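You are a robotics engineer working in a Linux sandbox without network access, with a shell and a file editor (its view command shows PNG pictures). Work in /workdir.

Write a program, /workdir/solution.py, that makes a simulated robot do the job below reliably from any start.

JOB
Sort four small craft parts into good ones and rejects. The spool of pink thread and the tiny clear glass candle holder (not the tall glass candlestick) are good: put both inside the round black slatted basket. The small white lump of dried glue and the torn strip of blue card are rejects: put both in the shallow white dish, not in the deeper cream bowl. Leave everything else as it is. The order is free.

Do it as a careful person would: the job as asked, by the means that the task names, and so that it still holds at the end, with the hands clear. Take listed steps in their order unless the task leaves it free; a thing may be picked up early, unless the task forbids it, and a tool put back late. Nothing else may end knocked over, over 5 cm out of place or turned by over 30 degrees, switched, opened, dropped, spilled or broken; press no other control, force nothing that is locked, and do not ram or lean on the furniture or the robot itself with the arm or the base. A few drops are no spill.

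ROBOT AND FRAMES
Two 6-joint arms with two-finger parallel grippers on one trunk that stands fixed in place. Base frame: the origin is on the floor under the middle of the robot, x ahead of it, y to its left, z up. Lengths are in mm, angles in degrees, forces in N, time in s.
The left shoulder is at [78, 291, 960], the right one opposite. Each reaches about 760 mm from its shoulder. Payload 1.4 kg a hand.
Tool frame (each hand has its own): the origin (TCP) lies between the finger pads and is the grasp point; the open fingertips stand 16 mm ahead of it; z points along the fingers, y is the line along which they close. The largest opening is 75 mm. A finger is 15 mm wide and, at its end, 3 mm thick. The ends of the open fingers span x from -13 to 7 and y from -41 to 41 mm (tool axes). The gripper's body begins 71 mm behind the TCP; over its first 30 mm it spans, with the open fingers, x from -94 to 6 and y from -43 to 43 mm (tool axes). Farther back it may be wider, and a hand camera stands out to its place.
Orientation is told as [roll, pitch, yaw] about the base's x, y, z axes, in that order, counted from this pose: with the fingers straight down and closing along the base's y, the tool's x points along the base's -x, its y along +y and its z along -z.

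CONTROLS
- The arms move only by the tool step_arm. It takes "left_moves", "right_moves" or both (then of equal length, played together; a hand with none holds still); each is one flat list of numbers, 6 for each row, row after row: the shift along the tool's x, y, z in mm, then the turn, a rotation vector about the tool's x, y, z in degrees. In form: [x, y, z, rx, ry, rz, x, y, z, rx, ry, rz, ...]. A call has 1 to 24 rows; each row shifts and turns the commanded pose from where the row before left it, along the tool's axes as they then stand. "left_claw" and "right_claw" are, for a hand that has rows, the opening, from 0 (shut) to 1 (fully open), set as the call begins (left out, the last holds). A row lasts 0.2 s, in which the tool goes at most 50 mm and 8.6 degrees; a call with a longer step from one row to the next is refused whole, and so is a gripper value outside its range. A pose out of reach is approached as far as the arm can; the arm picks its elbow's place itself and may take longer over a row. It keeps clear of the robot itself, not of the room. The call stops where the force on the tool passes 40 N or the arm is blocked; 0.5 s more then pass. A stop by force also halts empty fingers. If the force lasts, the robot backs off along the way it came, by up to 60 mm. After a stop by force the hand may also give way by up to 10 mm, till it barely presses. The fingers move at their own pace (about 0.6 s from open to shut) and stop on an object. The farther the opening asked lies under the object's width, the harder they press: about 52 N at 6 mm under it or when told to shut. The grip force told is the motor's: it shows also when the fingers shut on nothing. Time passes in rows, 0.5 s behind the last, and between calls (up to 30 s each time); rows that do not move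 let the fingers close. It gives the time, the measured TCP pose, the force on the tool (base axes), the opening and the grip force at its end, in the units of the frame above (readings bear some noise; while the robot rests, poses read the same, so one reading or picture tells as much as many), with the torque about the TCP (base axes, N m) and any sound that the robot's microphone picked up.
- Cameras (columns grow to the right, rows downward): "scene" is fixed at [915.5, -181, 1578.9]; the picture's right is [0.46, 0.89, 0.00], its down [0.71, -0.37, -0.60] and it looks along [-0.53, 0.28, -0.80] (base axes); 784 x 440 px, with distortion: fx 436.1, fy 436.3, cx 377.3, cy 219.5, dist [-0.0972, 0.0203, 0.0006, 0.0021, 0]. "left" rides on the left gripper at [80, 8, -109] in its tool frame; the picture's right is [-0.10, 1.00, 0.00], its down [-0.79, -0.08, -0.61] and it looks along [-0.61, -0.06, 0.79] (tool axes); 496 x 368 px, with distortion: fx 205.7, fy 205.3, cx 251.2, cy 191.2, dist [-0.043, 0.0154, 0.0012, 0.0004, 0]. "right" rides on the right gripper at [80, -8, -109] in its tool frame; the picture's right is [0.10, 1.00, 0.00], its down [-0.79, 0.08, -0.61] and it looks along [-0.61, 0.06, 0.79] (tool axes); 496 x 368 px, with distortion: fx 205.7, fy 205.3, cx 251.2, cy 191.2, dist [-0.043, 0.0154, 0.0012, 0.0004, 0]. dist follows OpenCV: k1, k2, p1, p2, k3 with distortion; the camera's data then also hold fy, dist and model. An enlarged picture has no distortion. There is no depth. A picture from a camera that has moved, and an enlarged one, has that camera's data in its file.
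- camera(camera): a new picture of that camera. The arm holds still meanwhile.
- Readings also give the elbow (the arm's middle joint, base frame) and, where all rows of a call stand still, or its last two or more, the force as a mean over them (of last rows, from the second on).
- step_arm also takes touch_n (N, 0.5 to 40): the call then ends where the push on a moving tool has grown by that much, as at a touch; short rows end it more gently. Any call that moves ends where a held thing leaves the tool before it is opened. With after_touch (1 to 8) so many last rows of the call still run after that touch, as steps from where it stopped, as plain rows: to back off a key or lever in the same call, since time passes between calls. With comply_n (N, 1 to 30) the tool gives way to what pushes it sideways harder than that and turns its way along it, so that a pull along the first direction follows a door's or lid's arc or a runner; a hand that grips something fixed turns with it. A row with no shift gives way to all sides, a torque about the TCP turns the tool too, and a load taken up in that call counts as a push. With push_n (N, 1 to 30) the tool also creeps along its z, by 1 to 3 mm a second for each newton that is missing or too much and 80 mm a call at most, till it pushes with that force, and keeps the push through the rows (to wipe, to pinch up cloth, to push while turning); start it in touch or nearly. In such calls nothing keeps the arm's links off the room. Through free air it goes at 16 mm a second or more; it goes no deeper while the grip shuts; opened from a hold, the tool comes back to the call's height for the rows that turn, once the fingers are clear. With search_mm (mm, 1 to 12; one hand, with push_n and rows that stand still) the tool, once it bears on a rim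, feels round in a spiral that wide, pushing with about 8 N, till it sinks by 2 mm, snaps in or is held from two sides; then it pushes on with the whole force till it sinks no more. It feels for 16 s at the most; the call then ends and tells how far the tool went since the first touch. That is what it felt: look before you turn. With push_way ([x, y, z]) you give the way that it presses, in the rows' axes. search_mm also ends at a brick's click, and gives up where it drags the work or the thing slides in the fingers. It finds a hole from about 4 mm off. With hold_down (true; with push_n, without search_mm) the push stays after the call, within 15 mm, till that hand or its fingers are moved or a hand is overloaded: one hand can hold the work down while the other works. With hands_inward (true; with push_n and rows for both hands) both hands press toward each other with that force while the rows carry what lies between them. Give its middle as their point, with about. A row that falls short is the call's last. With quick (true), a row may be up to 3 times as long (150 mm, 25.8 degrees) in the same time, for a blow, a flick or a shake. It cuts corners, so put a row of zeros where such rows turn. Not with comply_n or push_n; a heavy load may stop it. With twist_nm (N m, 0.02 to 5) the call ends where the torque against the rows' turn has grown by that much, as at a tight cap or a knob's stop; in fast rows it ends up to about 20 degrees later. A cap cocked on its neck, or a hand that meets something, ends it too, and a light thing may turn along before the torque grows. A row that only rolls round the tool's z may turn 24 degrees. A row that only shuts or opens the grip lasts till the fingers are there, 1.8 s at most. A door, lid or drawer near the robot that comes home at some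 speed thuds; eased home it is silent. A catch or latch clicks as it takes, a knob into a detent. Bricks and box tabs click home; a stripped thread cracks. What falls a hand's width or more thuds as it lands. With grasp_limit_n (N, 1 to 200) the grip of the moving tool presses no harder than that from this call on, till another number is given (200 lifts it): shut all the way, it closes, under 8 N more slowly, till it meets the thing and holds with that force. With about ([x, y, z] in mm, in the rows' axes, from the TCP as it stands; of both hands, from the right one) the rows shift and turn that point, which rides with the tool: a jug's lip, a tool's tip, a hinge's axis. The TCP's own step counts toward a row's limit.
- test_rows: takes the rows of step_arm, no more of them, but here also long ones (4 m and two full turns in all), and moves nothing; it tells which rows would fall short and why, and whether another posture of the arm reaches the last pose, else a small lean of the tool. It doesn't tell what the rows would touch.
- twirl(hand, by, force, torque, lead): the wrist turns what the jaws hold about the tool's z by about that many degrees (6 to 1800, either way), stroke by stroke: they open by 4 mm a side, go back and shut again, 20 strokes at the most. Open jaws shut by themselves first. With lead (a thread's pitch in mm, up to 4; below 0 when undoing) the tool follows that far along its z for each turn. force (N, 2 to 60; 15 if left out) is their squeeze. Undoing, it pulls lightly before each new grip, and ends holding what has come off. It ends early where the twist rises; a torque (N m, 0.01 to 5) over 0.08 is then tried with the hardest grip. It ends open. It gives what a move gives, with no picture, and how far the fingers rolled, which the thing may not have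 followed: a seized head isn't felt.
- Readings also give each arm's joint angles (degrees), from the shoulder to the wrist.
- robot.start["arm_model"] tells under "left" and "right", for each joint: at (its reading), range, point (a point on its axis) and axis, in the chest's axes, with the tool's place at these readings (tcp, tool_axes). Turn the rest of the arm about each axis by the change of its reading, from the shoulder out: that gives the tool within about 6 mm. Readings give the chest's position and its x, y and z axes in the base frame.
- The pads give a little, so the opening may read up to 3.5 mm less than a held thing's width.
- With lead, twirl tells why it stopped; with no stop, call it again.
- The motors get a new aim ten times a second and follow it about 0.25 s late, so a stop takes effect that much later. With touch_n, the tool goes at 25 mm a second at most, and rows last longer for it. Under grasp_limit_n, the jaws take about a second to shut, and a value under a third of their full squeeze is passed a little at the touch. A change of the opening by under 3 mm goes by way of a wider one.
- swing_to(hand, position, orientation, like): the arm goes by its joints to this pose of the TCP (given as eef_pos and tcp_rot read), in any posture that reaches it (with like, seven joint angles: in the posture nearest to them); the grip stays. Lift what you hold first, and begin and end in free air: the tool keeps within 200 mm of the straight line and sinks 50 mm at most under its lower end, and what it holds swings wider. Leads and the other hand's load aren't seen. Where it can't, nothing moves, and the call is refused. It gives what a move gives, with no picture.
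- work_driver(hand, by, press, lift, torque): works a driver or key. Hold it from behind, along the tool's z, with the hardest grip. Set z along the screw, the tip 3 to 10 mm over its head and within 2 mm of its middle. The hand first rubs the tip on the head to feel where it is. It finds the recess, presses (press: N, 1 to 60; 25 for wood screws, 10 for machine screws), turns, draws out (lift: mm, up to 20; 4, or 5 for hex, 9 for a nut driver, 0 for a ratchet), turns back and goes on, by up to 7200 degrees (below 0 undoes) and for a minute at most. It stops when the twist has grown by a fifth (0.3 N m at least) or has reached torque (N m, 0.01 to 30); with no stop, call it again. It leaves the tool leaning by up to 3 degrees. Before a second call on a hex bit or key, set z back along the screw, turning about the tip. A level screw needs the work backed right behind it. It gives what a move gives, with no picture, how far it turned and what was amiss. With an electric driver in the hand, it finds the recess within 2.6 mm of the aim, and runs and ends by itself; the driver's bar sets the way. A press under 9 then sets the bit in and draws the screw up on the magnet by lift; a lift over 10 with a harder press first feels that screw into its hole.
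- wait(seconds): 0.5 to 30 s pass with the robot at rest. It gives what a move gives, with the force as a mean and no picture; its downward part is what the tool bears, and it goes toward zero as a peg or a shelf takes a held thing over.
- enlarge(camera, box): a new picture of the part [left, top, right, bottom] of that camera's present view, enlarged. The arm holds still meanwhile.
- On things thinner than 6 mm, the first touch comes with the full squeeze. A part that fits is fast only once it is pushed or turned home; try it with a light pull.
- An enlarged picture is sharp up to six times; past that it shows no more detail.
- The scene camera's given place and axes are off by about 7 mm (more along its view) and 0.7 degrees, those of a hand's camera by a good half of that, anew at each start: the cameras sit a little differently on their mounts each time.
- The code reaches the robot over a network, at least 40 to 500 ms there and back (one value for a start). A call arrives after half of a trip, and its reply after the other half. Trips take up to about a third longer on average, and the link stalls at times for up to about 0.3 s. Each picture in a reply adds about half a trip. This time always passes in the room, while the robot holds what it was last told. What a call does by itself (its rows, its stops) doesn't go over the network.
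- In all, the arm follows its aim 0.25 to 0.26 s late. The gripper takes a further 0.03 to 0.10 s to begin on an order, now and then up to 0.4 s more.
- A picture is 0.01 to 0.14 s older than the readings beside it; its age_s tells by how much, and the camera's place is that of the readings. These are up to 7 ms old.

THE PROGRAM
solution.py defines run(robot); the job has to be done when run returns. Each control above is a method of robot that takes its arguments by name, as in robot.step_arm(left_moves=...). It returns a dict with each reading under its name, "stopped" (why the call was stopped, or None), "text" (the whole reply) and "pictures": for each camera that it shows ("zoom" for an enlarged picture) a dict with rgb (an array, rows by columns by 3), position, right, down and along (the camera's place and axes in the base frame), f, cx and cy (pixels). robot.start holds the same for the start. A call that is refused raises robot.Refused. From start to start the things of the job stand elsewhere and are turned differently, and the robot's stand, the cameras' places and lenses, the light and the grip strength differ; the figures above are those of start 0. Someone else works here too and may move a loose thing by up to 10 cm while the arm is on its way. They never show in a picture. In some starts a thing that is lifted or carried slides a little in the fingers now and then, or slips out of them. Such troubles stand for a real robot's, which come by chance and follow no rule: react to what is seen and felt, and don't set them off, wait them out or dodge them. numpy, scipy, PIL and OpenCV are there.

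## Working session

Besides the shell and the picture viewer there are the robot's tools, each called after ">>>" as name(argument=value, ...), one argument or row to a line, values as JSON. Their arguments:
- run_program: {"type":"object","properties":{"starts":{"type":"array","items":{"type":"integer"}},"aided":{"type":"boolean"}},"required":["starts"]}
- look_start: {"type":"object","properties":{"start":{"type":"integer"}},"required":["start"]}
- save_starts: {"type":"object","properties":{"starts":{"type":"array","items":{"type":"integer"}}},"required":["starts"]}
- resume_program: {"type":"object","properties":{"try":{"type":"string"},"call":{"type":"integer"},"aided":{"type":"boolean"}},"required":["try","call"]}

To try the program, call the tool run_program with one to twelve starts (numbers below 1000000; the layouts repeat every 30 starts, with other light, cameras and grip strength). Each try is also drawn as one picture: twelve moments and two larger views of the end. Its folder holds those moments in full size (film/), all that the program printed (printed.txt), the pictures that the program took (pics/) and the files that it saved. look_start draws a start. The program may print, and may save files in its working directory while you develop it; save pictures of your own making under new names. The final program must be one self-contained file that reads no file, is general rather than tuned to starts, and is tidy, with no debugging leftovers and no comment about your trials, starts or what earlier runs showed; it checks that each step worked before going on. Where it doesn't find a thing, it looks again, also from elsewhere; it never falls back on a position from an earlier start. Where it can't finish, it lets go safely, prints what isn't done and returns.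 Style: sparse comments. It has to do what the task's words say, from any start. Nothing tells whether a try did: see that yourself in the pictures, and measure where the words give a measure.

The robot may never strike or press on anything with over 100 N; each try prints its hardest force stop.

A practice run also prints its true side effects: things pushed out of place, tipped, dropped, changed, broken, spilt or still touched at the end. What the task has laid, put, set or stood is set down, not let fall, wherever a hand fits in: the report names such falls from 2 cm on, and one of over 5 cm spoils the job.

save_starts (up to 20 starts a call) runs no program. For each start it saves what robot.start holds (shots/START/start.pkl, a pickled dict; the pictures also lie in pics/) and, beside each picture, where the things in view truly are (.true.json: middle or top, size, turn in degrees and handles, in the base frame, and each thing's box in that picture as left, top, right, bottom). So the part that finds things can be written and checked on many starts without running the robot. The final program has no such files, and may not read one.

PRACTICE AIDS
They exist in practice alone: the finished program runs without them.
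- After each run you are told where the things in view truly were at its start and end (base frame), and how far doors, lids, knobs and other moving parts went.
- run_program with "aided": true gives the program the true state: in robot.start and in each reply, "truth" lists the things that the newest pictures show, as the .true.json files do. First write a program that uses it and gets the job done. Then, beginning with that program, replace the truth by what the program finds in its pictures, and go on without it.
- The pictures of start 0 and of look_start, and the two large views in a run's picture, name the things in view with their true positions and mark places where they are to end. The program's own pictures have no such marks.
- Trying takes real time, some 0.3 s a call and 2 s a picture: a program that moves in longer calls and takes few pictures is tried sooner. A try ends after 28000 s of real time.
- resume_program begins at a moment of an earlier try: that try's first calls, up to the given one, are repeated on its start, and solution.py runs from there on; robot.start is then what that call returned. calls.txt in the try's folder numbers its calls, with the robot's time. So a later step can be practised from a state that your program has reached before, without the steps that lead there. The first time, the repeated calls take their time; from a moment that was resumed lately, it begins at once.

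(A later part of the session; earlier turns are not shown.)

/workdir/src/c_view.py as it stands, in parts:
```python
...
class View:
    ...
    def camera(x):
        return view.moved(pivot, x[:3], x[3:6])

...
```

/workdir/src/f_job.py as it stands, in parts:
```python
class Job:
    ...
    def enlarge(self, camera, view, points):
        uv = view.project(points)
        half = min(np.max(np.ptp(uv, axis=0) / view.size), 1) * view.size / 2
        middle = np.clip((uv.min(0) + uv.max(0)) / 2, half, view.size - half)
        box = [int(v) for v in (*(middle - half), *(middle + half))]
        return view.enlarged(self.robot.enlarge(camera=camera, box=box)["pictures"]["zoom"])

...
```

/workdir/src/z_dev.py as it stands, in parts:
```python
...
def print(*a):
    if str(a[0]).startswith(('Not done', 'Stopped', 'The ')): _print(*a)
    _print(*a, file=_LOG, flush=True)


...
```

View /workdir/o.png

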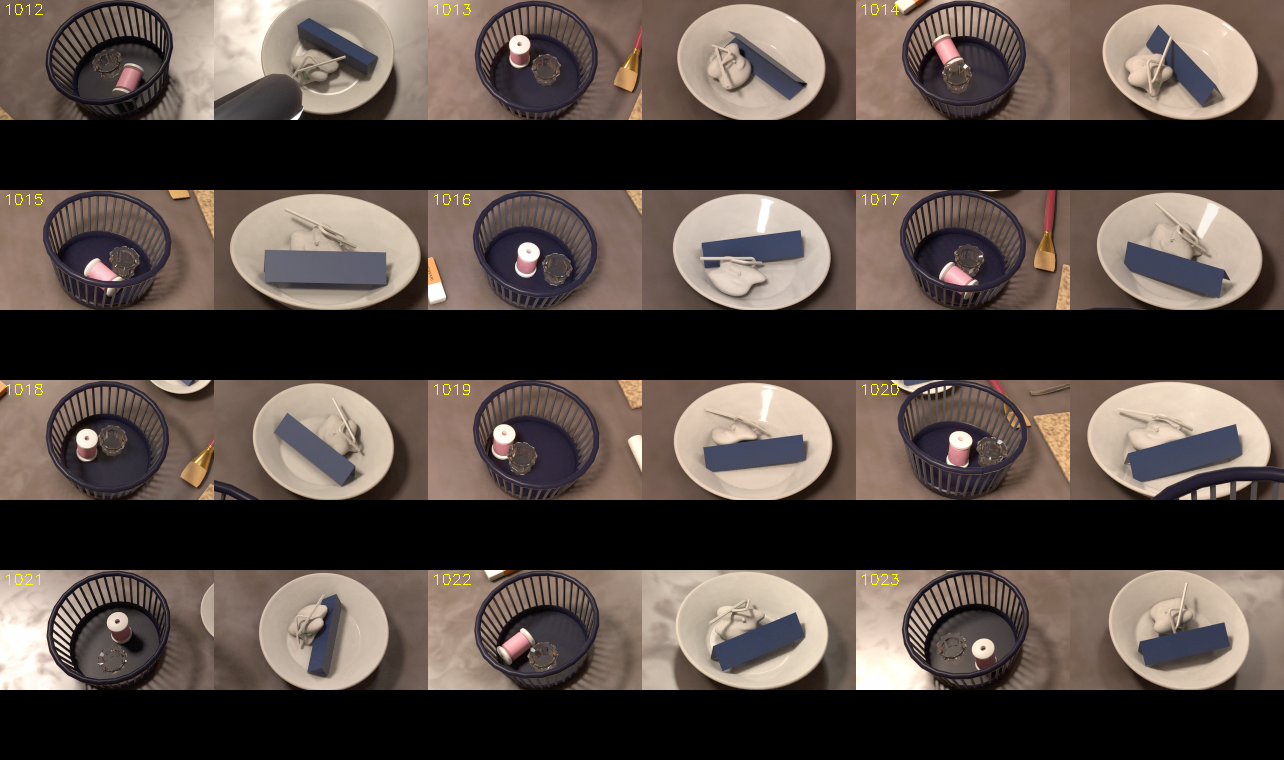

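>>> run_program(
  starts=[2014,2015,2016,2017,2018,2019,2020,2021,2022],
)

```text
start 2014: the program ran to its end; ended at 302 s after 157 calls; force stops 0; side effects: none; picture: runs/037_start2014/film.png
truly, at the start (base frame, mm): thread spool middle [371.0, -30.0, 771.0], turned 83.0 degrees; round slatted basket middle [624.0, -33.0, 788.0], turned -45.0 degrees; small glass candle holder middle [395.0, -80.0, 764.0], turned 160.0 degrees; dried glue wad middle [382.0, 52.0, 756.0], turned -34.0 degrees; trinket dish middle [475.0, 115.0, 762.0], turned -45.0 degrees; torn card scrap middle [503.0, -112.0, 759.0], turned 42.0 degrees; ring light middle [479.0, 286.0, 955.0], turned -45.0 degrees; eraser middle [518.0, -196.0, 756.0], turned -45.0 degrees; ring light key middle [457.0, 274.0, 772.0], slid to -0.0 (shut 0.0, open 2.0); wide glue brush middle [589.0, 139.0, 756.0], turned -41.0 degrees
truly, at the end (base frame, mm): thread spool middle [605.0, -41.0, 775.0], turned 58.0 degrees; round slatted basket middle [624.0, -33.0, 788.0], turned -45.0 degrees; small glass candle holder middle [645.0, -41.0, 768.0], turned 100.0 degrees; dried glue wad middle [495.0, 112.0, 766.0], turned -171.0 degrees; trinket dish middle [476.0, 115.0, 762.0], turned -45.0 degrees; torn card scrap middle [473.0, 118.0, 769.0], turned 55.0 degrees; glued vase middle [219.0, 613.0, 802.0], turned -45.0 degrees; shallow plastic tub middle [238.0, 633.0, 777.0], turned -28.0 degrees; glue dish middle [105.0, 719.0, 763.0], turned -26.0 degrees; silver glitter jar lid middle [97.0, 834.0, 866.0], turned -45.0 degrees; silver glitter jar middle [97.0, 834.0, 811.0], turned -45.0 degrees; flat glue brush middle [-49.0, 810.0, 756.0], turned -53.0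 degrees; glue bottle lid middle [24.0, 894.0, 861.0], turned 105.0 degrees; tall glass candlestick middle [190.0, 861.0, 852.0], turned -35.0 degrees; plastic offcut middle [23.0, 851.0, 751.0], turned -38.0 degrees; print key middle [295.0, 868.0, 1007.0], slid to -0.0 (shut 0.0, open 2.0)
truly, parts that move: ring light key slides from 0 (shut) to 2 (open) mm: -0 at the start, -0 to -0 on the way, -0 at the end; tripod clamp jaw slides from -2 (shut) to 20 (open) mm: -0.3 at the start, -0.3 to -0.3 on the way, -0.3 at the end; print key slides from 0 (shut) to 2 (open) mm: -0 at the start, -0 to -0 on the way, -0 at the end

start 2015: the program ran to its end; ended at 281 s after 151 calls; force stops 0; side effects: none; picture: runs/037_start2015/film.png
truly, at the start (base frame, mm): thread spool middle [400.0, -74.0, 771.0], turned -156.0 degrees; round slatted basket middle [653.0, -133.0, 788.0], turned 54.0 degrees; small glass candle holder middle [533.0, 24.0, 764.0], turned 17.0 degrees; dried glue wad middle [282.0, -15.0, 756.0], turned -125.0 degrees; trinket dish middle [395.0, 101.0, 762.0], turned 149.0 degrees; torn card scrap middle [467.0, -153.0, 759.0], turned -171.0 degrees; ring light middle [514.0, 251.0, 955.0], turned -45.0 degrees; ring light key middle [493.0, 238.0, 772.0], slid to -0.0 (shut 0.0, open 2.0); eraser middle [553.0, -231.0, 756.0], turned -45.0 degrees
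truly, at the end (base frame, mm): thread spool middle [637.0, -144.0, 775.0], turned -157.0 degrees; round slatted basket middle [653.0, -133.0, 788.0], turned 54.0 degrees; small glass candle holder middle [668.0, -117.0, 768.0], turned -1.0 degrees; dried glue wad middle [389.0, 110.0, 764.0], turned 118.0 degrees; trinket dish middle [395.0, 101.0, 762.0], turned 149.0 degrees; torn card scrap middle [404.0, 93.0, 770.0], turned -135.0 degrees; glued vase middle [254.0, 578.0, 802.0], turned -45.0 degrees; glue dish middle [140.0, 684.0, 763.0], turned -26.0 degrees; shallow plastic tub middle [273.0, 598.0, 777.0], turned -28.0 degrees; silver glitter jar lid middle [133.0, 799.0, 866.0], turned -45.0 degrees; silver glitter jar middle [133.0, 799.0, 811.0], turned -45.0 degrees; flat glue brush middle [-14.0, 774.0, 756.0], turned -53.0 degrees; glue bottle lid middle [60.0, 858.0, 861.0], turned 105.0 degrees; tall glass candlestick middle [225.0, 825.0, 852.0], turned -35.0 degrees; glue bottle middle [60.0, 858.0, 807.0], turned 105.0 degrees; tripod clamp jaw middle [431.0, 758.0, 1029.0], slid to -0.3 (shut -2.0, open 20.0)
truly, parts that move: ring light key slides from 0 (shut) to 2 (open) mm: -0 at the start, -0 to -0 on the way, -0 at the end; tripod clamp jaw slides from -2 (shut) to 20 (open) mm: -0.3 at the start, -0.3 to -0.3 on the way, -0.3 at the end

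start 2016: the program ran to its end; ended at 269 s after 156 calls; force stops 0; side effects: none; picture: runs/037_start2016/film.png
truly, at the start (base frame, mm): thread spool middle [525.0, -106.0, 771.0], turned -164.0 degrees; round slatted basket middle [624.0, -33.0, 788.0], turned -45.0 degrees; small glass candle holder middle [446.0, -114.0, 764.0], turned -129.0 degrees; dried glue wad middle [279.0, 65.0, 756.0], turned -47.0 degrees; trinket dish middle [480.0, 66.0, 762.0], turned 129.0 degrees; torn card scrap middle [383.0, -44.0, 759.0], turned -26.0 degrees; ring light middle [479.0, 286.0, 955.0], turned -45.0 degrees; ring light key middle [457.0, 274.0, 772.0], slid to -0.0 (shut 0.0, open 2.0); wide glue brush middle [589.0, 139.0, 756.0], turned -41.0 degrees
truly, at the end (base frame, mm): thread spool middle [606.0, -42.0, 775.0], turned -176.0 degrees; round slatted basket middle [624.0, -33.0, 788.0], turned -45.0 degrees; small glass candle holder middle [647.0, -39.0, 768.0], turned -130.0 degrees; dried glue wad middle [481.0, 55.0, 766.0], turned -67.0 degrees; trinket dish middle [480.0, 66.0, 762.0], turned 129.0 degrees; torn card scrap middle [476.0, 75.0, 771.0], turned 40.0 degrees; glued vase middle [219.0, 613.0, 802.0], turned -45.0 degrees; shallow plastic tub middle [238.0, 633.0, 777.0], turned -28.0 degrees; glue dish middle [105.0, 719.0, 763.0], turned -26.0 degrees; silver glitter jar lid middle [97.0, 834.0, 866.0], turned -45.0 degrees; silver glitter jar middle [97.0, 834.0, 811.0], turned -45.0 degrees; flat glue brush middle [-49.0, 810.0, 756.0], turned -53.0 degrees; glue bottle lid middle [24.0, 894.0, 861.0], turned 105.0 degrees; tall glass candlestick middle [190.0, 861.0, 852.0], turned -35.0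 degrees; plastic offcut middle [23.0, 851.0, 751.0], turned -38.0 degrees; glue bottle middle [24.0, 894.0, 807.0], turned 105.0 degrees
truly, parts that move: ring light key slides from 0 (shut) to 2 (open) mm: -0 at the start, -0 to -0 on the way, -0 at the end

start 2017: the program ran to its end; ended at 334 s after 151 calls; force stops 0; side effects: none; picture: runs/037_start2017/film.png
truly, at the start (base frame, mm): thread spool middle [414.0, -74.0, 771.0], turned -111.0 degrees; round slatted basket middle [624.0, -34.0, 788.0], turned -45.0 degrees; small glass candle holder middle [470.0, -45.0, 764.0], turned 99.0 degrees; dried glue wad middle [319.0, 119.0, 756.0], turned 76.0 degrees; trinket dish middle [491.0, 102.0, 762.0], turned 143.0 degrees; torn card scrap middle [370.0, 36.0, 759.0], turned 30.0 degrees; ring light middle [479.0, 286.0, 955.0], turned -45.0 degrees; ring light key middle [457.0, 274.0, 772.0], slid to -0.0 (shut 0.0, open 2.0); brush water cup middle [561.0, 366.0, 793.0], turned -45.0 degrees; wide glue brush middle [589.0, 139.0, 756.0], turned -41.0 degrees; bead bowl middle [629.0, 262.0, 773.0], turned -45.0 degrees; eraser middle [518.0, -196.0, 756.0], turned -45.0 degrees
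truly, at the end (base frame, mm): thread spool middle [659.0, -55.0, 775.0], turned -157.0 degrees; round slatted basket middle [624.0, -34.0, 788.0], turned -45.0 degrees; small glass candle holder middle [635.0, -16.0, 768.0], turned 95.0 degrees; dried glue wad middle [503.0, 93.0, 765.0], turned -166.0 degrees; trinket dish middle [489.0, 101.0, 762.0], turned 142.0 degrees; torn card scrap middle [485.0, 107.0, 771.0], turned 42.0 degrees; glued vase middle [219.0, 613.0, 802.0], turned -45.0 degrees; shallow plastic tub middle [238.0, 633.0, 777.0], turned -28.0 degrees; glue dish middle [105.0, 719.0, 763.0], turned -26.0 degrees; silver glitter jar lid middle [98.0, 834.0, 866.0], turned -45.0 degrees; silver glitter jar middle [98.0, 834.0, 811.0], turned -45.0 degrees; flat glue brush middle [-49.0, 810.0, 756.0], turned -53.0 degrees; tall glass candlestick middle [190.0, 861.0, 852.0], turned -35.0 degrees; glue bottle lid middle [25.0, 894.0, 861.0], turned 105.0 degrees; plastic offcut middle [23.0, 851.0, 751.0], turned -38.0 degrees; glue bottle middle [25.0, 894.0, 807.0], turned 105.0 degrees
truly, parts that move: ring light key slides from 0 (shut) to 2 (open) mm: -0 at the start, -0 to -0 on the way, -0 at the end; tripod clamp jaw slides from -2 (shut) to 20 (open) mm: -0.3 at the start, -0.3 to -0.3 on the way, -0.3 at the end

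start 2018: the program ran to its end; ended at 266 s after 141 calls; force stops 0; side effects: none; picture: runs/037_start2018/film.png
truly, at the start (base frame, mm): thread spool middle [583.0, -173.0, 771.0], turned -31.0 degrees; round slatted basket middle [762.0, -179.0, 788.0], turned 132.0 degrees; small glass candle holder middle [438.0, -46.0, 764.0], turned 10.0 degrees; dried glue wad middle [319.0, 77.0, 756.0], turned -89.0 degrees; trinket dish middle [593.0, 58.0, 762.0], turned 112.0 degrees; torn card scrap middle [547.0, -101.0, 759.0], turned -137.0 degrees; ring light middle [585.0, 251.0, 955.0], turned -45.0 degrees; ring light key middle [563.0, 239.0, 772.0], slid to -0.0 (shut 0.0, open 2.0); eraser middle [624.0, -231.0, 756.0], turned -45.0 degrees
truly, at the end (base frame, mm): thread spool middle [771.0, -160.0, 768.0], turned -54.0 degrees; round slatted basket middle [762.0, -179.0, 788.0], turned 132.0 degrees; small glass candle holder middle [791.0, -187.0, 768.0], turned -10.0 degrees; dried glue wad middle [579.0, 72.0, 764.0], turned -61.0 degrees; trinket dish middle [593.0, 58.0, 762.0], turned 113.0 degrees; torn card scrap middle [597.0, 54.0, 770.0], turned -143.0 degrees; glue dish middle [211.0, 684.0, 763.0], turned -26.0 degrees; glued vase middle [325.0, 578.0, 802.0], turned -45.0 degrees; silver glitter jar lid middle [203.0, 799.0, 866.0], turned -45.0 degrees; shallow plastic tub middle [344.0, 598.0, 777.0], turned -28.0 degrees; flat glue brush middle [57.0, 774.0, 756.0], turned -53.0 degrees; silver glitter jar middle [203.0, 799.0, 811.0], turned -45.0 degrees; glue bottle lid middle [130.0, 858.0, 861.0], turned 105.0 degrees; glue bottle middle [130.0, 858.0, 807.0], turned 105.0 degrees; tall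 glass candlestick middle [296.0, 825.0, 852.0], turned -35.0 degrees
truly, parts that move: ring light key slides from 0 (shut) to 2 (open) mm: -0 at the start, -0 to -0 on the way, -0 at the end

start 2019: the program ran to its end; ended at 283 s after 151 calls; force stops 0; side effects: small glass candle holder was let fall 2 cm into its place; picture: runs/037_start2019/film.png
truly, at the start (base frame, mm): thread spool middle [496.0, -24.0, 771.0], turned -40.0 degrees; round slatted basket middle [730.0, -69.0, 788.0], turned -45.0 degrees; small glass candle holder middle [442.0, 33.0, 764.0], turned 62.0 degrees; dried glue wad middle [396.0, -45.0, 756.0], turned 81.0 degrees; trinket dish middle [582.0, 80.0, 762.0], turned -45.0 degrees; torn card scrap middle [489.0, -123.0, 759.0], turned -125.0 degrees; ring light middle [585.0, 251.0, 955.0], turned -45.0 degrees
truly, at the end (base frame, mm): thread spool middle [724.0, -74.0, 775.0], turned -53.0 degrees; round slatted basket middle [728.0, -72.0, 788.0], turned -43.0 degrees; small glass candle holder middle [770.0, -66.0, 768.0], turned 73.0 degrees; dried glue wad middle [583.0, 73.0, 764.0], turned 132.0 degrees; trinket dish middle [581.0, 80.0, 762.0], turned -45.0 degrees; torn card scrap middle [593.0, 92.0, 773.0], turned 148.0 degrees; glue dish middle [211.0, 684.0, 763.0], turned -26.0 degrees; glued vase middle [325.0, 578.0, 802.0], turned -45.0 degrees; silver glitter jar lid middle [203.0, 799.0, 866.0], turned -45.0 degrees; flat glue brush middle [57.0, 774.0, 756.0], turned -53.0 degrees; shallow plastic tub middle [344.0, 598.0, 777.0], turned -28.0 degrees; silver glitter jar middle [203.0, 799.0, 811.0], turned -45.0 degrees; glue bottle lid middle [130.0, 858.0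, 861.0], turned 105.0 degrees; glue bottle middle [130.0, 858.0, 807.0], turned 105.0 degrees; tall glass candlestick middle [296.0, 825.0, 852.0], turned -35.0 degrees
truly, parts that move: ring light key slides from 0 (shut) to 2 (open) mm: -0 at the start, -0 to -0 on the way, -0 at the end

start 2020: the program ran to its end; ended at 279 s after 153 calls; force stops 0; side effects: none; picture: runs/037_start2020/film.png
truly, at the start (base frame, mm): thread spool middle [485.0, 19.0, 771.0], turned -154.0 degrees; round slatted basket middle [638.0, -22.0, 788.0], turned 44.0 degrees; small glass candle holder middle [447.0, 91.0, 764.0], turned 147.0 degrees; dried glue wad middle [325.0, 48.0, 756.0], turned 144.0 degrees; trinket dish middle [511.0, 150.0, 762.0], turned -45.0 degrees; torn card scrap middle [501.0, -74.0, 759.0], turned 156.0 degrees; ring light middle [514.0, 321.0, 955.0], turned -45.0 degrees; ring light key middle [493.0, 309.0, 772.0], slid to -0.0 (shut 0.0, open 2.0); eraser middle [553.0, -161.0, 756.0], turned -45.0 degrees; wide glue brush middle [624.0, 175.0, 756.0], turned -41.0 degrees; brush water cup middle [596.0, 401.0, 793.0], turned -45.0 degrees
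truly, at the end (base frame, mm): thread spool middle [623.0, -32.0, 775.0], turned -165.0 degrees; round slatted basket middle [637.0, -25.0, 788.0], turned 43.0 degrees; small glass candle holder middle [667.0, -19.0, 768.0], turned 146.0 degrees; dried glue wad middle [496.0, 161.0, 764.0], turned 131.0 degrees; trinket dish middle [511.0, 150.0, 762.0], turned -45.0 degrees; torn card scrap middle [517.0, 147.0, 770.0], turned -131.0 degrees; glued vase middle [254.0, 648.0, 802.0], turned -45.0 degrees; shallow plastic tub middle [273.0, 668.0, 777.0], turned -28.0 degrees; glue dish middle [140.0, 755.0, 763.0], turned -26.0 degrees; silver glitter jar lid middle [133.0, 870.0, 866.0], turned -45.0 degrees; flat glue brush middle [-14.0, 845.0, 756.0], turned -53.0 degrees; silver glitter jar middle [133.0, 870.0, 811.0], turned -45.0 degrees; glue bottle lid middle [60.0, 929.0, 861.0], turned 105.0 degrees
truly, parts that move: ring light key slides from 0 (shut) to 2 (open) mm: -0 at the start, -0 to -0 on the way, -0 at the end

start 2021: the program ran to its end; ended at 252 s after 145 calls; force stops 0; side effects: thread spool was let fall 4 cm into its place; small glass candle holder was let fall 5 cm into its place; picture: runs/037_start2021/film.png
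truly, at the start (base frame, mm): thread spool middle [622.0, 39.0, 771.0], turned 33.0 degrees; round slatted basket middle [765.0, -33.0, 788.0], turned -45.0 degrees; small glass candle holder middle [624.0, -75.0, 764.0], turned -144.0 degrees; dried glue wad middle [435.0, 13.0, 756.0], turned 150.0 degrees; trinket dish middle [509.0, 113.0, 762.0], turned 11.0 degrees; torn card scrap middle [574.0, -141.0, 759.0], turned 24.0 degrees; ring light middle [620.0, 286.0, 955.0], turned -45.0 degrees; ring light key middle [599.0, 274.0, 772.0], slid to -0.0 (shut 0.0, open 2.0)
truly, at the end (base frame, mm): thread spool middle [771.0, -105.0, 772.0], turned -29.0 degrees; round slatted basket middle [800.0, -84.0, 788.0], turned -44.0 degrees; small glass candle holder middle [797.0, -74.0, 768.0], turned -148.0 degrees; dried glue wad middle [512.0, 96.0, 767.0], turned 98.0 degrees; trinket dish middle [509.0, 113.0, 762.0], turned 11.0 degrees; torn card scrap middle [509.0, 114.0, 769.0], turned 15.0 degrees; glue dish middle [246.0, 719.0, 763.0], turned -26.0 degrees; glued vase middle [361.0, 613.0, 802.0], turned -45.0 degrees; flat glue brush middle [93.0, 810.0, 756.0], turned -53.0 degrees; silver glitter jar lid middle [239.0, 834.0, 866.0], turned -45.0 degrees; shallow plastic tub middle [379.0, 633.0, 777.0], turned -28.0 degrees; silver glitter jar middle [239.0, 834.0, 811.0], turned -45.0 degrees; glue bottle lid middle [166.0, 894.0, 861.0], turned 105.0 degrees; plastic offcut middle [164.0, 851.0, 751.0], turned -38.0 degrees; glue bottle middle [166.0, 894.0, 807.0], turned 105.0 degrees
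truly, parts that move: ring light key slides from 0 (shut) to 2 (open) mm: -0 at the start, -0 to -0 on the way, -0 at the end

start 2022: the program ran to its end; ended at 294 s after 151 calls; force stops 0; side effects: none; picture: runs/037_start2022/film.png
truly, at the start (base frame, mm): thread spool middle [453.0, -29.0, 771.0], turned -110.0 degrees; round slatted basket middle [708.0, -121.0, 788.0], turned -35.0 degrees; small glass candle holder middle [500.0, 26.0, 764.0], turned -4.0 degrees; dried glue wad middle [418.0, 84.0, 756.0], turned 178.0 degrees; trinket dish middle [579.0, 84.0, 762.0], turned -36.0 degrees; torn card scrap middle [460.0, -96.0, 759.0], turned 24.0 degrees; ring light middle [549.0, 286.0, 955.0], turned -45.0 degrees; ring light key middle [528.0, 274.0, 772.0], slid to -0.0 (shut 0.0, open 2.0); eraser middle [589.0, -196.0, 756.0], turned -45.0 degrees
truly, at the end (base frame, mm): thread spool middle [693.0, -126.0, 775.0], turned -133.0 degrees; round slatted basket middle [708.0, -121.0, 788.0], turned -36.0 degrees; small glass candle holder middle [732.0, -125.0, 768.0], turned -13.0 degrees; dried glue wad middle [565.0, 100.0, 764.0], turned 105.0 degrees; trinket dish middle [579.0, 84.0, 762.0], turned -36.0 degrees; torn card scrap middle [584.0, 81.0, 770.0], turned 44.0 degrees; glued vase middle [290.0, 613.0, 802.0], turned -45.0 degrees; glue dish middle [176.0, 719.0, 763.0], turned -26.0 degrees; shallow plastic tub middle [309.0, 633.0, 777.0], turned -28.0 degrees; silver glitter jar lid middle [168.0, 834.0, 866.0], turned -45.0 degrees; flat glue brush middle [22.0, 810.0, 756.0], turned -53.0 degrees; silver glitter jar middle [168.0, 834.0, 811.0], turned -45.0 degrees; glue bottle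 lid middle [95.0, 894.0, 861.0], turned 105.0 degrees; glue bottle middle [95.0, 894.0, 807.0], turned 105.0 degrees; tall glass candlestick middle [260.0, 861.0, 852.0], turned -35.0 degrees
truly, parts that move: ring light key slides from 0 (shut) to 2 (open) mm: -0 at the start, -0 to -0 on the way, -0 at the end
```

```bash
cd /workdir && sed -n 1,75p runs/037_start2021/calls.txt | tr '\n' ';' ; echo; ls runs/037_start2021/pics | head -50 | grep png | tr '\n' ' '; grep -n "fall\|steer\|lowered\|picked\|MOVED" runs/035_start431/dev.txt | head -28 | cut -c1-200
```

```text
1 0.1 s camera;2 1.6 s enlarge;3 5.1 s enlarge;4 13.4 s step_arm;5 16.1 s step_arm;6 19.4 s step_arm;7 19.6 s camera;8 22.4 s step_arm;9 22.6 s camera;10 23.0 s enlarge;11 24.3 s step_arm;12 26.3 s step_arm;13 26.5 s camera;14 26.9 s enlarge;15 28.1 s step_arm;16 29.4 s step_arm;17 33.2 s step_arm;18 37.1 s step_arm;19 38.0 s step_arm;20 41.7 s step_arm;21 41.9 s camera;22 42.2 s camera;23 43.6 s step_arm;24 46.2 s step_arm;25 46.4 s camera;26 47.5 s step_arm;27 48.9 s step_arm;28 49.9 s step_arm;29 51.3 s step_arm;30 51.5 s camera;31 52.8 s step_arm;32 53.9 s step_arm;33 55.0 s step_arm;34 55.1 s camera;35 57.1 s step_arm;36 59.6 s step_arm;37 61.5 s step_arm;38 66.8 s step_arm;39 72.3 s step_arm;40 73.3 s step_arm;41 73.5 s camera;42 74.1 s enlarge;43 79.8 s step_arm;44 82.2 s step_arm;45 82.4 s camera;46 82.8 s enlarge;47 84.9 s step_arm;48 86.6 s step_arm;49 86.8 s camera;50 87.2 s enlarge;51 88.8 s step_arm;52 90.1 s step_arm;53 91.0 s step_arm;54 94.8 s step_arm;55 98.5 s step_arm;56 99.4 s step_arm;57 103.7 s step_arm;58 103.9 s camera;59 105.1 s step_arm;60 106.3 s step_arm;61 107.6 s step_arm;62 107.8 s camera;63 109.5 s step_arm;64 110.5 s step_arm;65 111.6 s step_arm;66 112.5 s step_arm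;67 112.6 s camera;68 114.7 s step_arm;69 117.4 s step_arm;70 119.3 s step_arm;71 124.6 s step_arm;72 130.1 s step_arm;73 130.9 s step_arm;74 131.1 s camera;75 131.8 s enlarge;
000_left.png 000_right.png 000_scene.png 001_scene.png 002_zoom.png 003_zoom.png 009_right.png 011_right.png 012_zoom.png 016_right.png 017_zoom.png 026_right.png 027_scene.png 030_right.png 036_scene.png 040_scene.png 050_scene.png 051_zoom.png 055_right.png 056_zoom.png 060_right.png 061_zoom.png 072_right.png 076_scene.png 081_scene.png 30:  picked  #21 tips 56.8 cmd [ 2.7 -0.1  9.8] F [ 5.2  1.8 -1.4] gap 30.8 14.6 obj(tool) [ 6.9 -5.  20. ] z 804.0 tilt 1
31:  fall 38 [-23.2 -13.2   7.5  22.2  34.8]
33:  fall 40 [-21.8 -13.3   7.1  23.   36.2]
34:    steer #25 miss [ 0.2 -0.7  2.6] z 135 cmd [ 3.  -0.9 -6.6] F [-0.3 -0.2  1.1] room 62.3
35:    steer #26 miss [ 1.6 -0.4  0.8] z 115 cmd [ 1.3 -0.5 -7.4] F [3.  1.3 0.4] room 42.6
36:    steer #28 miss [-0.7  0.  -3.5] z 101 cmd [ 2.  -0.6 -3.9] F [-2.2 -1.1  2. ] room 25.3
37:    steer #29 miss [-0.5 -1.6 -1.2] z 88 cmd [ 2.5  1.  -2.7] F [-15.8  -4.4   2.7] room 15.1
38:    steer #30 miss [-0.5  0.1  0.2] z 76 cmd [ 3.   0.9 -2.8] F [-4.9 -1.5  1.7] room 5.8
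39:  lowered #31 tips 63.3 cmd [ 3.   0.9 -2.8] F [-4.9 -1.5  1.7] gap 30.8 14.5 obj(tool) [10.1 -4.  17.3] z 811.0 tilt 25
40:  MOVED small glass candle holder [754.0, -56.0, 811.0] [769.0, -50.0, 768.0] call 32
52:  picked  #52 tips 63.0 cmd [ 0.5  2.3 10.4] F [ 6.2  4.3 -1.3] gap 27.0 15.5 obj(tool) [11.4  1.3 14. ] z 811.0 tilt 1
53:  fall 35 [-29.5   9.9  -8.   15.   32.4]
55:  fall 35 [-29.9  10.6  -8.7  15.3  32.1]
56:    steer #56 miss [2.3 0.1 6.6] z 140 cmd [ 2.3 -1.2 -8.4] F [-4.3 -1.3  0.8] room 70.8
57:    steer #57 miss [ 1.8 -1.3 -0.9] z 120 cmd [ 0.5  0.1 -7.5] F [6.7 2.6 0.1] room 45.0
58:    steer #58 miss [ 1.1 -0.3 -1.2] z 120 cmd [-0.6  0.5 -6.3] F [6.9 2.5 0.1] room 44.7
59:    steer #60 miss [0.3 0.2 5.1] z 103 cmd [ -1.    0.3 -11.4] F [-1.6 -0.4  1. ] room 35.3
60:    steer #61 miss [-0.9 -0.5 -2.4] z 90 cmd [-0.1  0.8 -9. ] F [-7.8 -2.6  2. ] room 16.4
61:    steer #62 miss [-1.   0.3 -0. ] z 78 cmd [ 0.9  0.5 -9. ] F [-1.  -0.4  1.3] room 7.9
62:  lowered #63 tips 64.9 cmd [ 0.9  0.5 -9. ] F [-1.  -0.4  1.3] gap 27.0 15.1 obj(tool) [12.6 -2.  12. ] z 812.0 tilt 17
63:  MOVED thread spool [732.0, -36.0, 812.0] [770.0, -21.0, 768.0] call 64
76:  picked  #86 tips 44.1 cmd [1.5 1.4 7.9] F [ 3.3  1.5 -0.9] gap 17.3 5.6 obj(tool) [ 0.4  1.7 11.1] z 801.0 tilt 3
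77:  fall 13 [ -3.3 -10.7 -20.   11.2   0. ]
79:  fall 11 [ 0.6 -9.8 -8.3 11.7  0. ]
80:    steer #90 miss [ 0.7 -0.5 -0.4] z 74 cmd [-1.6  1.2 -7.8] F [-0.5 -0.9  2.2] room 45.0
81:    steer #91 miss [0.2 0.6 1.8] z 54 cmd [-1.8  0.6 -9.6] F [-2.8 -2.6  1.3] room 31.9
82:    steer #93 miss [-0.1  0.9 -0.6] z 37 cmd [-1.8 -0.2 -9. ] F [-8.5 -7.8  1.7] room 17.5
83:  lowered #94 tips 18.7 cmd [-1.8 -0.2 -9. ] F [-8.5 -7.8  1.7] gap 17.3 5.1 obj(tool) [ 2.7 -0.4  8.2] z 778.0 tilt 12
```

```bash
cd /workdir && cat > solution.py <<'EOF'
def run(robot):
    def tell(r):
        print(r['right_eef_pos'], r['right_tcp_rot'], r['right_joint angles'], r['right_finger_gap'],
              [(t['name'], t['centre'], t['tilt']) for t in r.get('truth', []) if 'candle holder' in t['name'] or 'basket' in t['name']])
    tell(robot.camera(camera='right'))
    tell(robot.step_arm(right_moves=[0]*18, right_claw=41/75))
    tell(robot.camera(camera='right'))
EOF
```

```text
(no output)
```

>>> resume_program(
  try="037_start2021",
  call=34,
  aided=true,
)

```text
start 2021: the program crashed; ended at 56 s after 1 calls; force stops 0; side effects: candle cup is still touched; picture: runs/038_start2021/film.png
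truly, at the start (base frame, mm): thread spool middle [622.0, 39.0, 771.0], turned 33.0 degrees; round slatted basket middle [765.0, -33.0, 788.0], turned -45.0 degrees; small glass candle holder middle [624.0, -75.0, 764.0], turned -144.0 degrees; dried glue wad middle [435.0, 13.0, 756.0], turned 150.0 degrees; trinket dish middle [509.0, 113.0, 762.0], turned 11.0 degrees; torn card scrap middle [574.0, -141.0, 759.0], turned 24.0 degrees; ring light middle [620.0, 286.0, 955.0], turned -45.0 degrees; ring light key middle [599.0, 274.0, 772.0], slid to -0.0 (shut 0.0, open 2.0)
truly, at the end (base frame, mm): thread spool middle [622.0, 39.0, 771.0], turned 33.0 degrees; round slatted basket middle [800.0, -84.0, 788.0], turned -44.0 degrees; small glass candle holder middle [766.0, -89.0, 821.0], turned -153.0 degrees; dried glue wad middle [435.0, 13.0, 756.0], turned 150.0 degrees; trinket dish middle [509.0, 113.0, 762.0], turned 11.0 degrees; torn card scrap middle [574.0, -141.0, 759.0], turned 24.0 degrees; eraser middle [659.0, -196.0, 756.0], turned -45.0 degrees; wide glue brush middle [730.0, 139.0, 756.0], turned -41.0 degrees; long dinner candle middle [1005.0, -119.0, 761.0], turned -135.0 degrees; short candle middle [1008.0, -73.0, 761.0], turned -135.0 degrees; cork drying mat middle [919.0, 99.0, 753.0], turned -45.0 degrees; teaspoon middle [838.0, 195.0, 757.0], turned 47.0 degrees; bead bowl middle [771.0, 262.0, 773.0], turned -45.0 degrees; glue dish middle [246.0, 719.0, 763.0], turned -26.0 degrees; sponge middle [1110.0, -91.0, 766.0]; glued vase middle [361.0, 613.0, 802.0], turned -45.0 degrees
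truly, parts that move: ring light key slides from 0 (shut) to 2 (open) mm: -0 at the start, -0 to -0 on the way, -0 at the end
Traceback (most recent call last):
  File "solution.py", line 5, in run
    tell(robot.camera(camera='right'))
    ~~~~^^^^^^^^^^^^^^^^^^^^^^^^^^^^^^
  File "solution.py", line 3, in tell
    print(r['right_eef_pos'], r['right_tcp_rot'], r['right_joint angles'], r['right_finger_gap'],
          ~^^^^^^^^^^^^^^^^^
KeyError: 'right_eef_pos'
```

```bash
cd /workdir && cp solution_036.bak solution.py; cat runs/038*/printed.txt; ls runs/038*/pics | tail
```

```text
Traceback (most recent call last):
  File "solution.py", line 5, in run
    tell(robot.camera(camera='right'))
    ~~~~^^^^^^^^^^^^^^^^^^^^^^^^^^^^^^
  File "solution.py", line 3, in tell
    print(r['right_eef_pos'], r['right_tcp_rot'], r['right_joint angles'], r['right_finger_gap'],
          ~^^^^^^^^^^^^^^^^^
KeyError: 'right_eef_pos'
043_scene.json
043_scene.png
044_right.json
044_right.png
```

```bash
cd /workdir && cat > solution.py <<'EOF'
def run(robot):
    def tell(r):
        print(*[r.get('right_'+k) for k in ('eef_pos','tcp_rot','joint angles','finger_gap','wrist_force')],
              [(t['name'], t['centre'], t['tilt']) for t in r.get('truth', []) if 'candle holder' in t['name'] or 'basket' in t['name']])
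    r=robot.step_arm(right_moves=[0]*6); tell(r)
    robot.camera(camera='right')
    import numpy as np
    from scipy.spatial.transform import Rotation
    R=Rotation.from_euler('xyz',r['right_tcp_rot'],degrees=True).as_matrix()@np.diag([-1,1,-1])
    robot.enlarge(camera='scene',box=[300,220,520,420])
    for i in range(8):
        tell(robot.step_arm(right_moves=[*map(float,R.T@[0,0,-3]),0,0,0]))
        tell(robot.camera(camera='right'))
    robot.enlarge(camera='scene',box=[300,220,520,420])
EOF
```

```text
(no output)
```

>>> resume_program(
  try="037_start2021",
  call=34,
  aided=true,
)

```text
start 2021: the program ran to its end; ended at 66 s after 20 calls; force stops 0; side effects: candle cup is still touched; cable basket is still touched; picture: runs/039_start2021/film.png
truly, at the start (base frame, mm): thread spool middle [622.0, 39.0, 771.0], turned 33.0 degrees; round slatted basket middle [765.0, -33.0, 788.0], turned -45.0 degrees; small glass candle holder middle [624.0, -75.0, 764.0], turned -144.0 degrees; dried glue wad middle [435.0, 13.0, 756.0], turned 150.0 degrees; trinket dish middle [509.0, 113.0, 762.0], turned 11.0 degrees; torn card scrap middle [574.0, -141.0, 759.0], turned 24.0 degrees; ring light middle [620.0, 286.0, 955.0], turned -45.0 degrees; ring light key middle [599.0, 274.0, 772.0], slid to -0.0 (shut 0.0, open 2.0)
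truly, at the end (base frame, mm): thread spool middle [622.0, 39.0, 771.0], turned 33.0 degrees; round slatted basket middle [800.0, -84.0, 788.0], turned -44.0 degrees; small glass candle holder middle [769.0, -88.0, 809.0], turned -153.0 degrees; dried glue wad middle [435.0, 13.0, 756.0], turned 150.0 degrees; trinket dish middle [509.0, 113.0, 762.0], turned 11.0 degrees; torn card scrap middle [574.0, -141.0, 759.0], turned 24.0 degrees; eraser middle [659.0, -196.0, 756.0], turned -45.0 degrees; wide glue brush middle [730.0, 139.0, 756.0], turned -41.0 degrees; long dinner candle middle [1005.0, -119.0, 761.0], turned -135.0 degrees; short candle middle [1008.0, -73.0, 761.0], turned -135.0 degrees; cork drying mat middle [919.0, 99.0, 753.0], turned -45.0 degrees; teaspoon middle [838.0, 195.0, 757.0], turned 47.0 degrees; bead bowl middle [771.0, 262.0, 773.0], turned -45.0 degrees; glue dish middle [246.0, 719.0, 763.0], turned -26.0 degrees; sponge middle [1110.0, -91.0, 766.0]; glued vase middle [361.0, 613.0, 802.0], turned -45.0 degrees
truly, parts that move: ring light key slides from 0 (shut) to 2 (open) mm: -0 at the start, -0 to -0 on the way, -0 at the end
lder', [765.0, -89.0, 817.0], 24)]
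[758.6, -90.5, 821.4] [-2.7, -64.9, 17.0] [17.4, 81.2, 0.0, 31.1, 2.8, 93.0, 0.1] 30.7 [-2.3, -2.2, 1.3] [('round slatted basket', [800.0, -84.0, 788.0], 0), ('small glass candle holder', [765.0, -89.0, 816.0], 24)]
None None None None None [('round slatted basket', [800.0, -84.0, 788.0], 0), ('small glass candle holder', [765.0, -89.0, 816.0], 24)]
[758.6, -90.2, 820.5] [-2.7, -65.1, 17.1] [17.4, 81.2, 0.0, 31.5, 2.3, 93.0, 0.1] 30.7 [-2.5, -0.7, 1.8] [('round slatted basket', [800.0, -84.0, 788.0], 0), ('small glass candle holder', [766.0, -89.0, 815.0], 24)]
None None None None None [('round slatted basket', [800.0, -84.0, 788.0], 0), ('small glass candle holder', [766.0, -89.0, 815.0], 24)]
[758.3, -91.1, 814.8] [-2.7, -64.8, 17.0] [17.3, 81.9, 0.0, 31.1, 2.2, 93.0, 0.1] 30.7 [-10.6, -2.7, 2.9] [('round slatted basket', [800.0, -84.0, 788.0], 0), ('small glass candle holder', [765.0, -89.0, 810.0], 23)]
None None None None None [('round slatted basket', [800.0, -84.0, 788.0], 0), ('small glass candle holder', [765.0, -89.0, 810.0], 23)]
[759.3, -89.9, 815.0] [-2.8, -65.3, 17.1] [17.4, 82.1, 0.0, 31.0, 1.6, 93.1, 0.1] 30.7 [-1.2, -1.2, 1.7] [('round slatted basket', [800.0, -84.0, 788.0], 0), ('small glass candle holder', [766.0, -89.0, 810.0], 24)]
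None None None None None [('round slatted basket', [800.0, -84.0, 788.0], 0), ('small glass candle holder', [766.0, -89.0, 810.0], 24)]
[760.1, -89.7, 814.8] [-2.8, -65.6, 17.1] [17.4, 82.5, 0.0, 30.4, 1.5, 93.1, 0.1] 30.7 [-0.8, -0.7, 2.3] [('round slatted basket', [800.0, -84.0, 788.0], 0), ('small glass candle holder', [767.0, -88.0, 809.0], 24)]
None None None None None [('round slatted basket', [800.0, -84.0, 788.0], 0), ('small glass candle holder', [767.0, -88.0, 809.0], 24)]
[761.2, -89.4, 813.9] [-2.8, -65.9, 17.1] [17.4, 82.9, 0.0, 30.1, 1.1, 93.1, 0.1] 30.7 [-3.8, -2.5, 3.0] [('round slatted basket', [800.0, -84.0, 788.0], 0), ('small glass candle holder', [768.0, -88.0, 809.0], 25)]
None None None None None [('round slatted basket', [800.0, -84.0, 788.0], 0), ('small glass candle holder', [768.0, -88.0, 809.0], 25)]
[761.8, -89.1, 813.6] [-2.8, -66.3, 17.1] [17.4, 82.9, 0.0, 30.4, 0.3, 93.1, 0.1] 30.7 [-4.1, -0.4, 3.0] [('round slatted basket', [800.0, -84.0, 788.0], 0), ('small glass candle holder', [769.0, -88.0, 809.0], 25)]
None None None None None [('round slatted basket', [800.0, -84.0, 788.0], 0), ('small glass candle holder', [769.0, -88.0, 809.0], 25)]
```

```bash
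cd /workdir && cp solution_036.bak solution.py; cat runs/039*/printed.txt; ls runs/039*/pics | grep png | tail -22 | tr '\n' ' '
```

```text
[759.3, -90.1, 826.1] [-2.7, -65.0, 17.0] [17.4, 81.4, 0.0, 29.8, 3.9, 93.0, 0.1] 30.7 [3.9, 0.7, 0.5] [('round slatted basket', [800.0, -84.0, 788.0], 0), ('small glass candle holder', [766.0, -89.0, 820.0], 24)]
[758.7, -90.6, 821.5] [-2.7, -64.8, 17.0] [17.4, 81.5, 0.0, 30.4, 3.3, 93.0, 0.1] 30.7 [-13.3, -4.9, 2.9] [('round slatted basket', [800.0, -84.0, 788.0], 0), ('small glass candle holder', [765.0, -89.0, 817.0], 24)]
None None None None None [('round slatted basket', [800.0, -84.0, 788.0], 0), ('small glass candle holder', [765.0, -89.0, 817.0], 24)]
[758.6, -90.5, 821.4] [-2.7, -64.9, 17.0] [17.4, 81.2, 0.0, 31.1, 2.8, 93.0, 0.1] 30.7 [-2.3, -2.2, 1.3] [('round slatted basket', [800.0, -84.0, 788.0], 0), ('small glass candle holder', [765.0, -89.0, 816.0], 24)]
None None None None None [('round slatted basket', [800.0, -84.0, 788.0], 0), ('small glass candle holder', [765.0, -89.0, 816.0], 24)]
[758.6, -90.2, 820.5] [-2.7, -65.1, 17.1] [17.4, 81.2, 0.0, 31.5, 2.3, 93.0, 0.1] 30.7 [-2.5, -0.7, 1.8] [('round slatted basket', [800.0, -84.0, 788.0], 0), ('small glass candle holder', [766.0, -89.0, 815.0], 24)]
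None None None None None [('round slatted basket', [800.0, -84.0, 788.0], 0), ('small glass candle holder', [766.0, -89.0, 815.0], 24)]
[758.3, -91.1, 814.8] [-2.7, -64.8, 17.0] [17.3, 81.9, 0.0, 31.1, 2.2, 93.0, 0.1] 30.7 [-10.6, -2.7, 2.9] [('round slatted basket', [800.0, -84.0, 788.0], 0), ('small glass candle holder', [765.0, -89.0, 810.0], 23)]
None None None None None [('round slatted basket', [800.0, -84.0, 788.0], 0), ('small glass candle holder', [765.0, -89.0, 810.0], 23)]
[759.3, -89.9, 815.0] [-2.8, -65.3, 17.1] [17.4, 82.1, 0.0, 31.0, 1.6, 93.1, 0.1] 30.7 [-1.2, -1.2, 1.7] [('round slatted basket', [800.0, -84.0, 788.0], 0), ('small glass candle holder', [766.0, -89.0, 810.0], 24)]
None None None None None [('round slatted basket', [800.0, -84.0, 788.0], 0), ('small glass candle holder', [766.0, -89.0, 810.0], 24)]
[760.1, -89.7, 814.8] [-2.8, -65.6, 17.1] [17.4, 82.5, 0.0, 30.4, 1.5, 93.1, 0.1] 30.7 [-0.8, -0.7, 2.3] [('round slatted basket', [800.0, -84.0, 788.0], 0), ('small glass candle holder', [767.0, -88.0, 809.0], 24)]
None None None None None [('round slatted basket', [800.0, -84.0, 788.0], 0), ('small glass candle holder', [767.0, -88.0, 809.0], 24)]
[761.2, -89.4, 813.9] [-2.8, -65.9, 17.1] [17.4, 82.9, 0.0, 30.1, 1.1, 93.1, 0.1] 30.7 [-3.8, -2.5, 3.0] [('round slatted basket', [800.0, -84.0, 788.0], 0), ('small glass candle holder', [768.0, -88.0, 809.0], 25)]
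None None None None None [('round slatted basket', [800.0, -84.0, 788.0], 0), ('small glass candle holder', [768.0, -88.0, 809.0], 25)]
[761.8, -89.1, 813.6] [-2.8, -66.3, 17.1] [17.4, 82.9, 0.0, 30.4, 0.3, 93.1, 0.1] 30.7 [-4.1, -0.4, 3.0] [('round slatted basket', [800.0, -84.0, 788.0], 0), ('small glass candle holder', [769.0, -88.0, 809.0], 25)]
None None None None None [('round slatted basket', [800.0, -84.0, 788.0], 0), ('small glass candle holder', [769.0, -88.0, 809.0], 25)]
044_scene.png 046_right.png 047_zoom.png 049_right.png 051_right.png 053_right.png 056_right.png 058_right.png 060_right.png 062_right.png 065_right.png 066_zoom.png 
```

```bash
cd /workdir && cat > solution.py <<'EOF'
def run(robot):
    def tell(r):
        print(*[r.get('right_'+k) for k in ('eef_pos','wrist_force')],
              [(t['centre'], t['tilt']) for t in r.get('truth', []) if 'candle holder' in t['name'] or 'basket' in t['name']])
    r=robot.step_arm(right_moves=[0]*6); tell(r)
    import numpy as np
    from scipy.spatial.transform import Rotation
    R=Rotation.from_euler('xyz',r['right_tcp_rot'],degrees=True).as_matrix()@np.diag([-1,1,-1])
    for i in range(5):
        tell(robot.step_arm(right_moves=[*map(float,R.T@[0,0,-3]),0,0,0]*3))
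    tell(robot.step_arm(right_moves=[0]*18,right_claw=41/75))
    tell(robot.step_arm(right_moves=[*map(float,R.T@[0,0,10]),0,0,0]*10))
EOF
```

```text
(no output)
```

>>> resume_program(
  try="037_start2021",
  call=34,
  aided=true,
)

```text
start 2021: the program ran to its end; ended at 67 s after 8 calls; force stops 0; side effects: small glass candle holder was let fall 4 cm into its place; picture: runs/040_start2021/film.png
truly, at the start (base frame, mm): thread spool middle [622.0, 39.0, 771.0], turned 33.0 degrees; round slatted basket middle [765.0, -33.0, 788.0], turned -45.0 degrees; small glass candle holder middle [624.0, -75.0, 764.0], turned -144.0 degrees; dried glue wad middle [435.0, 13.0, 756.0], turned 150.0 degrees; trinket dish middle [509.0, 113.0, 762.0], turned 11.0 degrees; torn card scrap middle [574.0, -141.0, 759.0], turned 24.0 degrees; ring light middle [620.0, 286.0, 955.0], turned -45.0 degrees; ring light key middle [599.0, 274.0, 772.0], slid to -0.0 (shut 0.0, open 2.0)
truly, at the end (base frame, mm): thread spool middle [622.0, 39.0, 771.0], turned 33.0 degrees; round slatted basket middle [794.0, -84.0, 788.0], turned -42.0 degrees; small glass candle holder middle [783.0, -82.0, 768.0], turned -152.0 degrees; dried glue wad middle [435.0, 13.0, 756.0], turned 150.0 degrees; trinket dish middle [509.0, 113.0, 762.0], turned 11.0 degrees; torn card scrap middle [574.0, -141.0, 759.0], turned 24.0 degrees; eraser middle [659.0, -196.0, 756.0], turned -45.0 degrees; wide glue brush middle [730.0, 139.0, 756.0], turned -41.0 degrees; long dinner candle middle [1005.0, -119.0, 761.0], turned -135.0 degrees; short candle middle [1008.0, -73.0, 761.0], turned -135.0 degrees; cork drying mat middle [919.0, 99.0, 753.0], turned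 -45.0 degrees; teaspoon middle [838.0, 195.0, 757.0], turned 47.0 degrees; glue dish middle [246.0, 719.0, 763.0], turned -26.0 degrees; bead bowl middle [771.0, 262.0, 773.0], turned -45.0 degrees; glued vase middle [361.0, 613.0, 802.0], turned -45.0 degrees; sponge middle [1110.0, -91.0, 766.0]
truly, parts that move: ring light key slides from 0 (shut) to 2 (open) mm: -0 at the start, -0 to -0 on the way, -0 at the end
[759.3, -90.1, 826.1] [3.9, 0.7, 0.5] [([800.0, -84.0, 788.0], 0), ([766.0, -89.0, 820.0], 24)]
[758.0, -90.9, 817.2] [-2.3, -1.4, 1.0] [([800.0, -84.0, 788.0], 0), ([764.0, -89.0, 811.0], 23)]
[759.8, -90.3, 815.2] [1.6, 0.0, 1.9] [([800.0, -84.0, 788.0], 0), ([767.0, -89.0, 810.0], 24)]
[763.3, -89.2, 813.3] [-7.8, -3.0, 3.5] [([800.0, -84.0, 788.0], 0), ([770.0, -87.0, 809.0], 26)]
[766.2, -88.0, 812.5] [-4.6, -1.5, 4.3] [([800.0, -84.0, 788.0], 0), ([773.0, -87.0, 809.0], 27)]
[769.9, -87.2, 812.0] [2.1, 0.4, 4.1] [([800.0, -84.0, 788.0], 0), ([776.0, -86.0, 809.0], 28)]
[771.4, -86.0, 811.9] [-0.5, -0.5, 3.0] [([800.0, -84.0, 788.0], 0), ([789.0, -82.0, 768.0], 0)]
[757.6, -90.9, 863.8] [8.7, 2.3, -2.5] [([794.0, -84.0, 788.0], 0), ([783.0, -82.0, 768.0], 0)]
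```

```bash
cd /workdir && cp solution_036.bak solution.py
```

```text
(no output)
```

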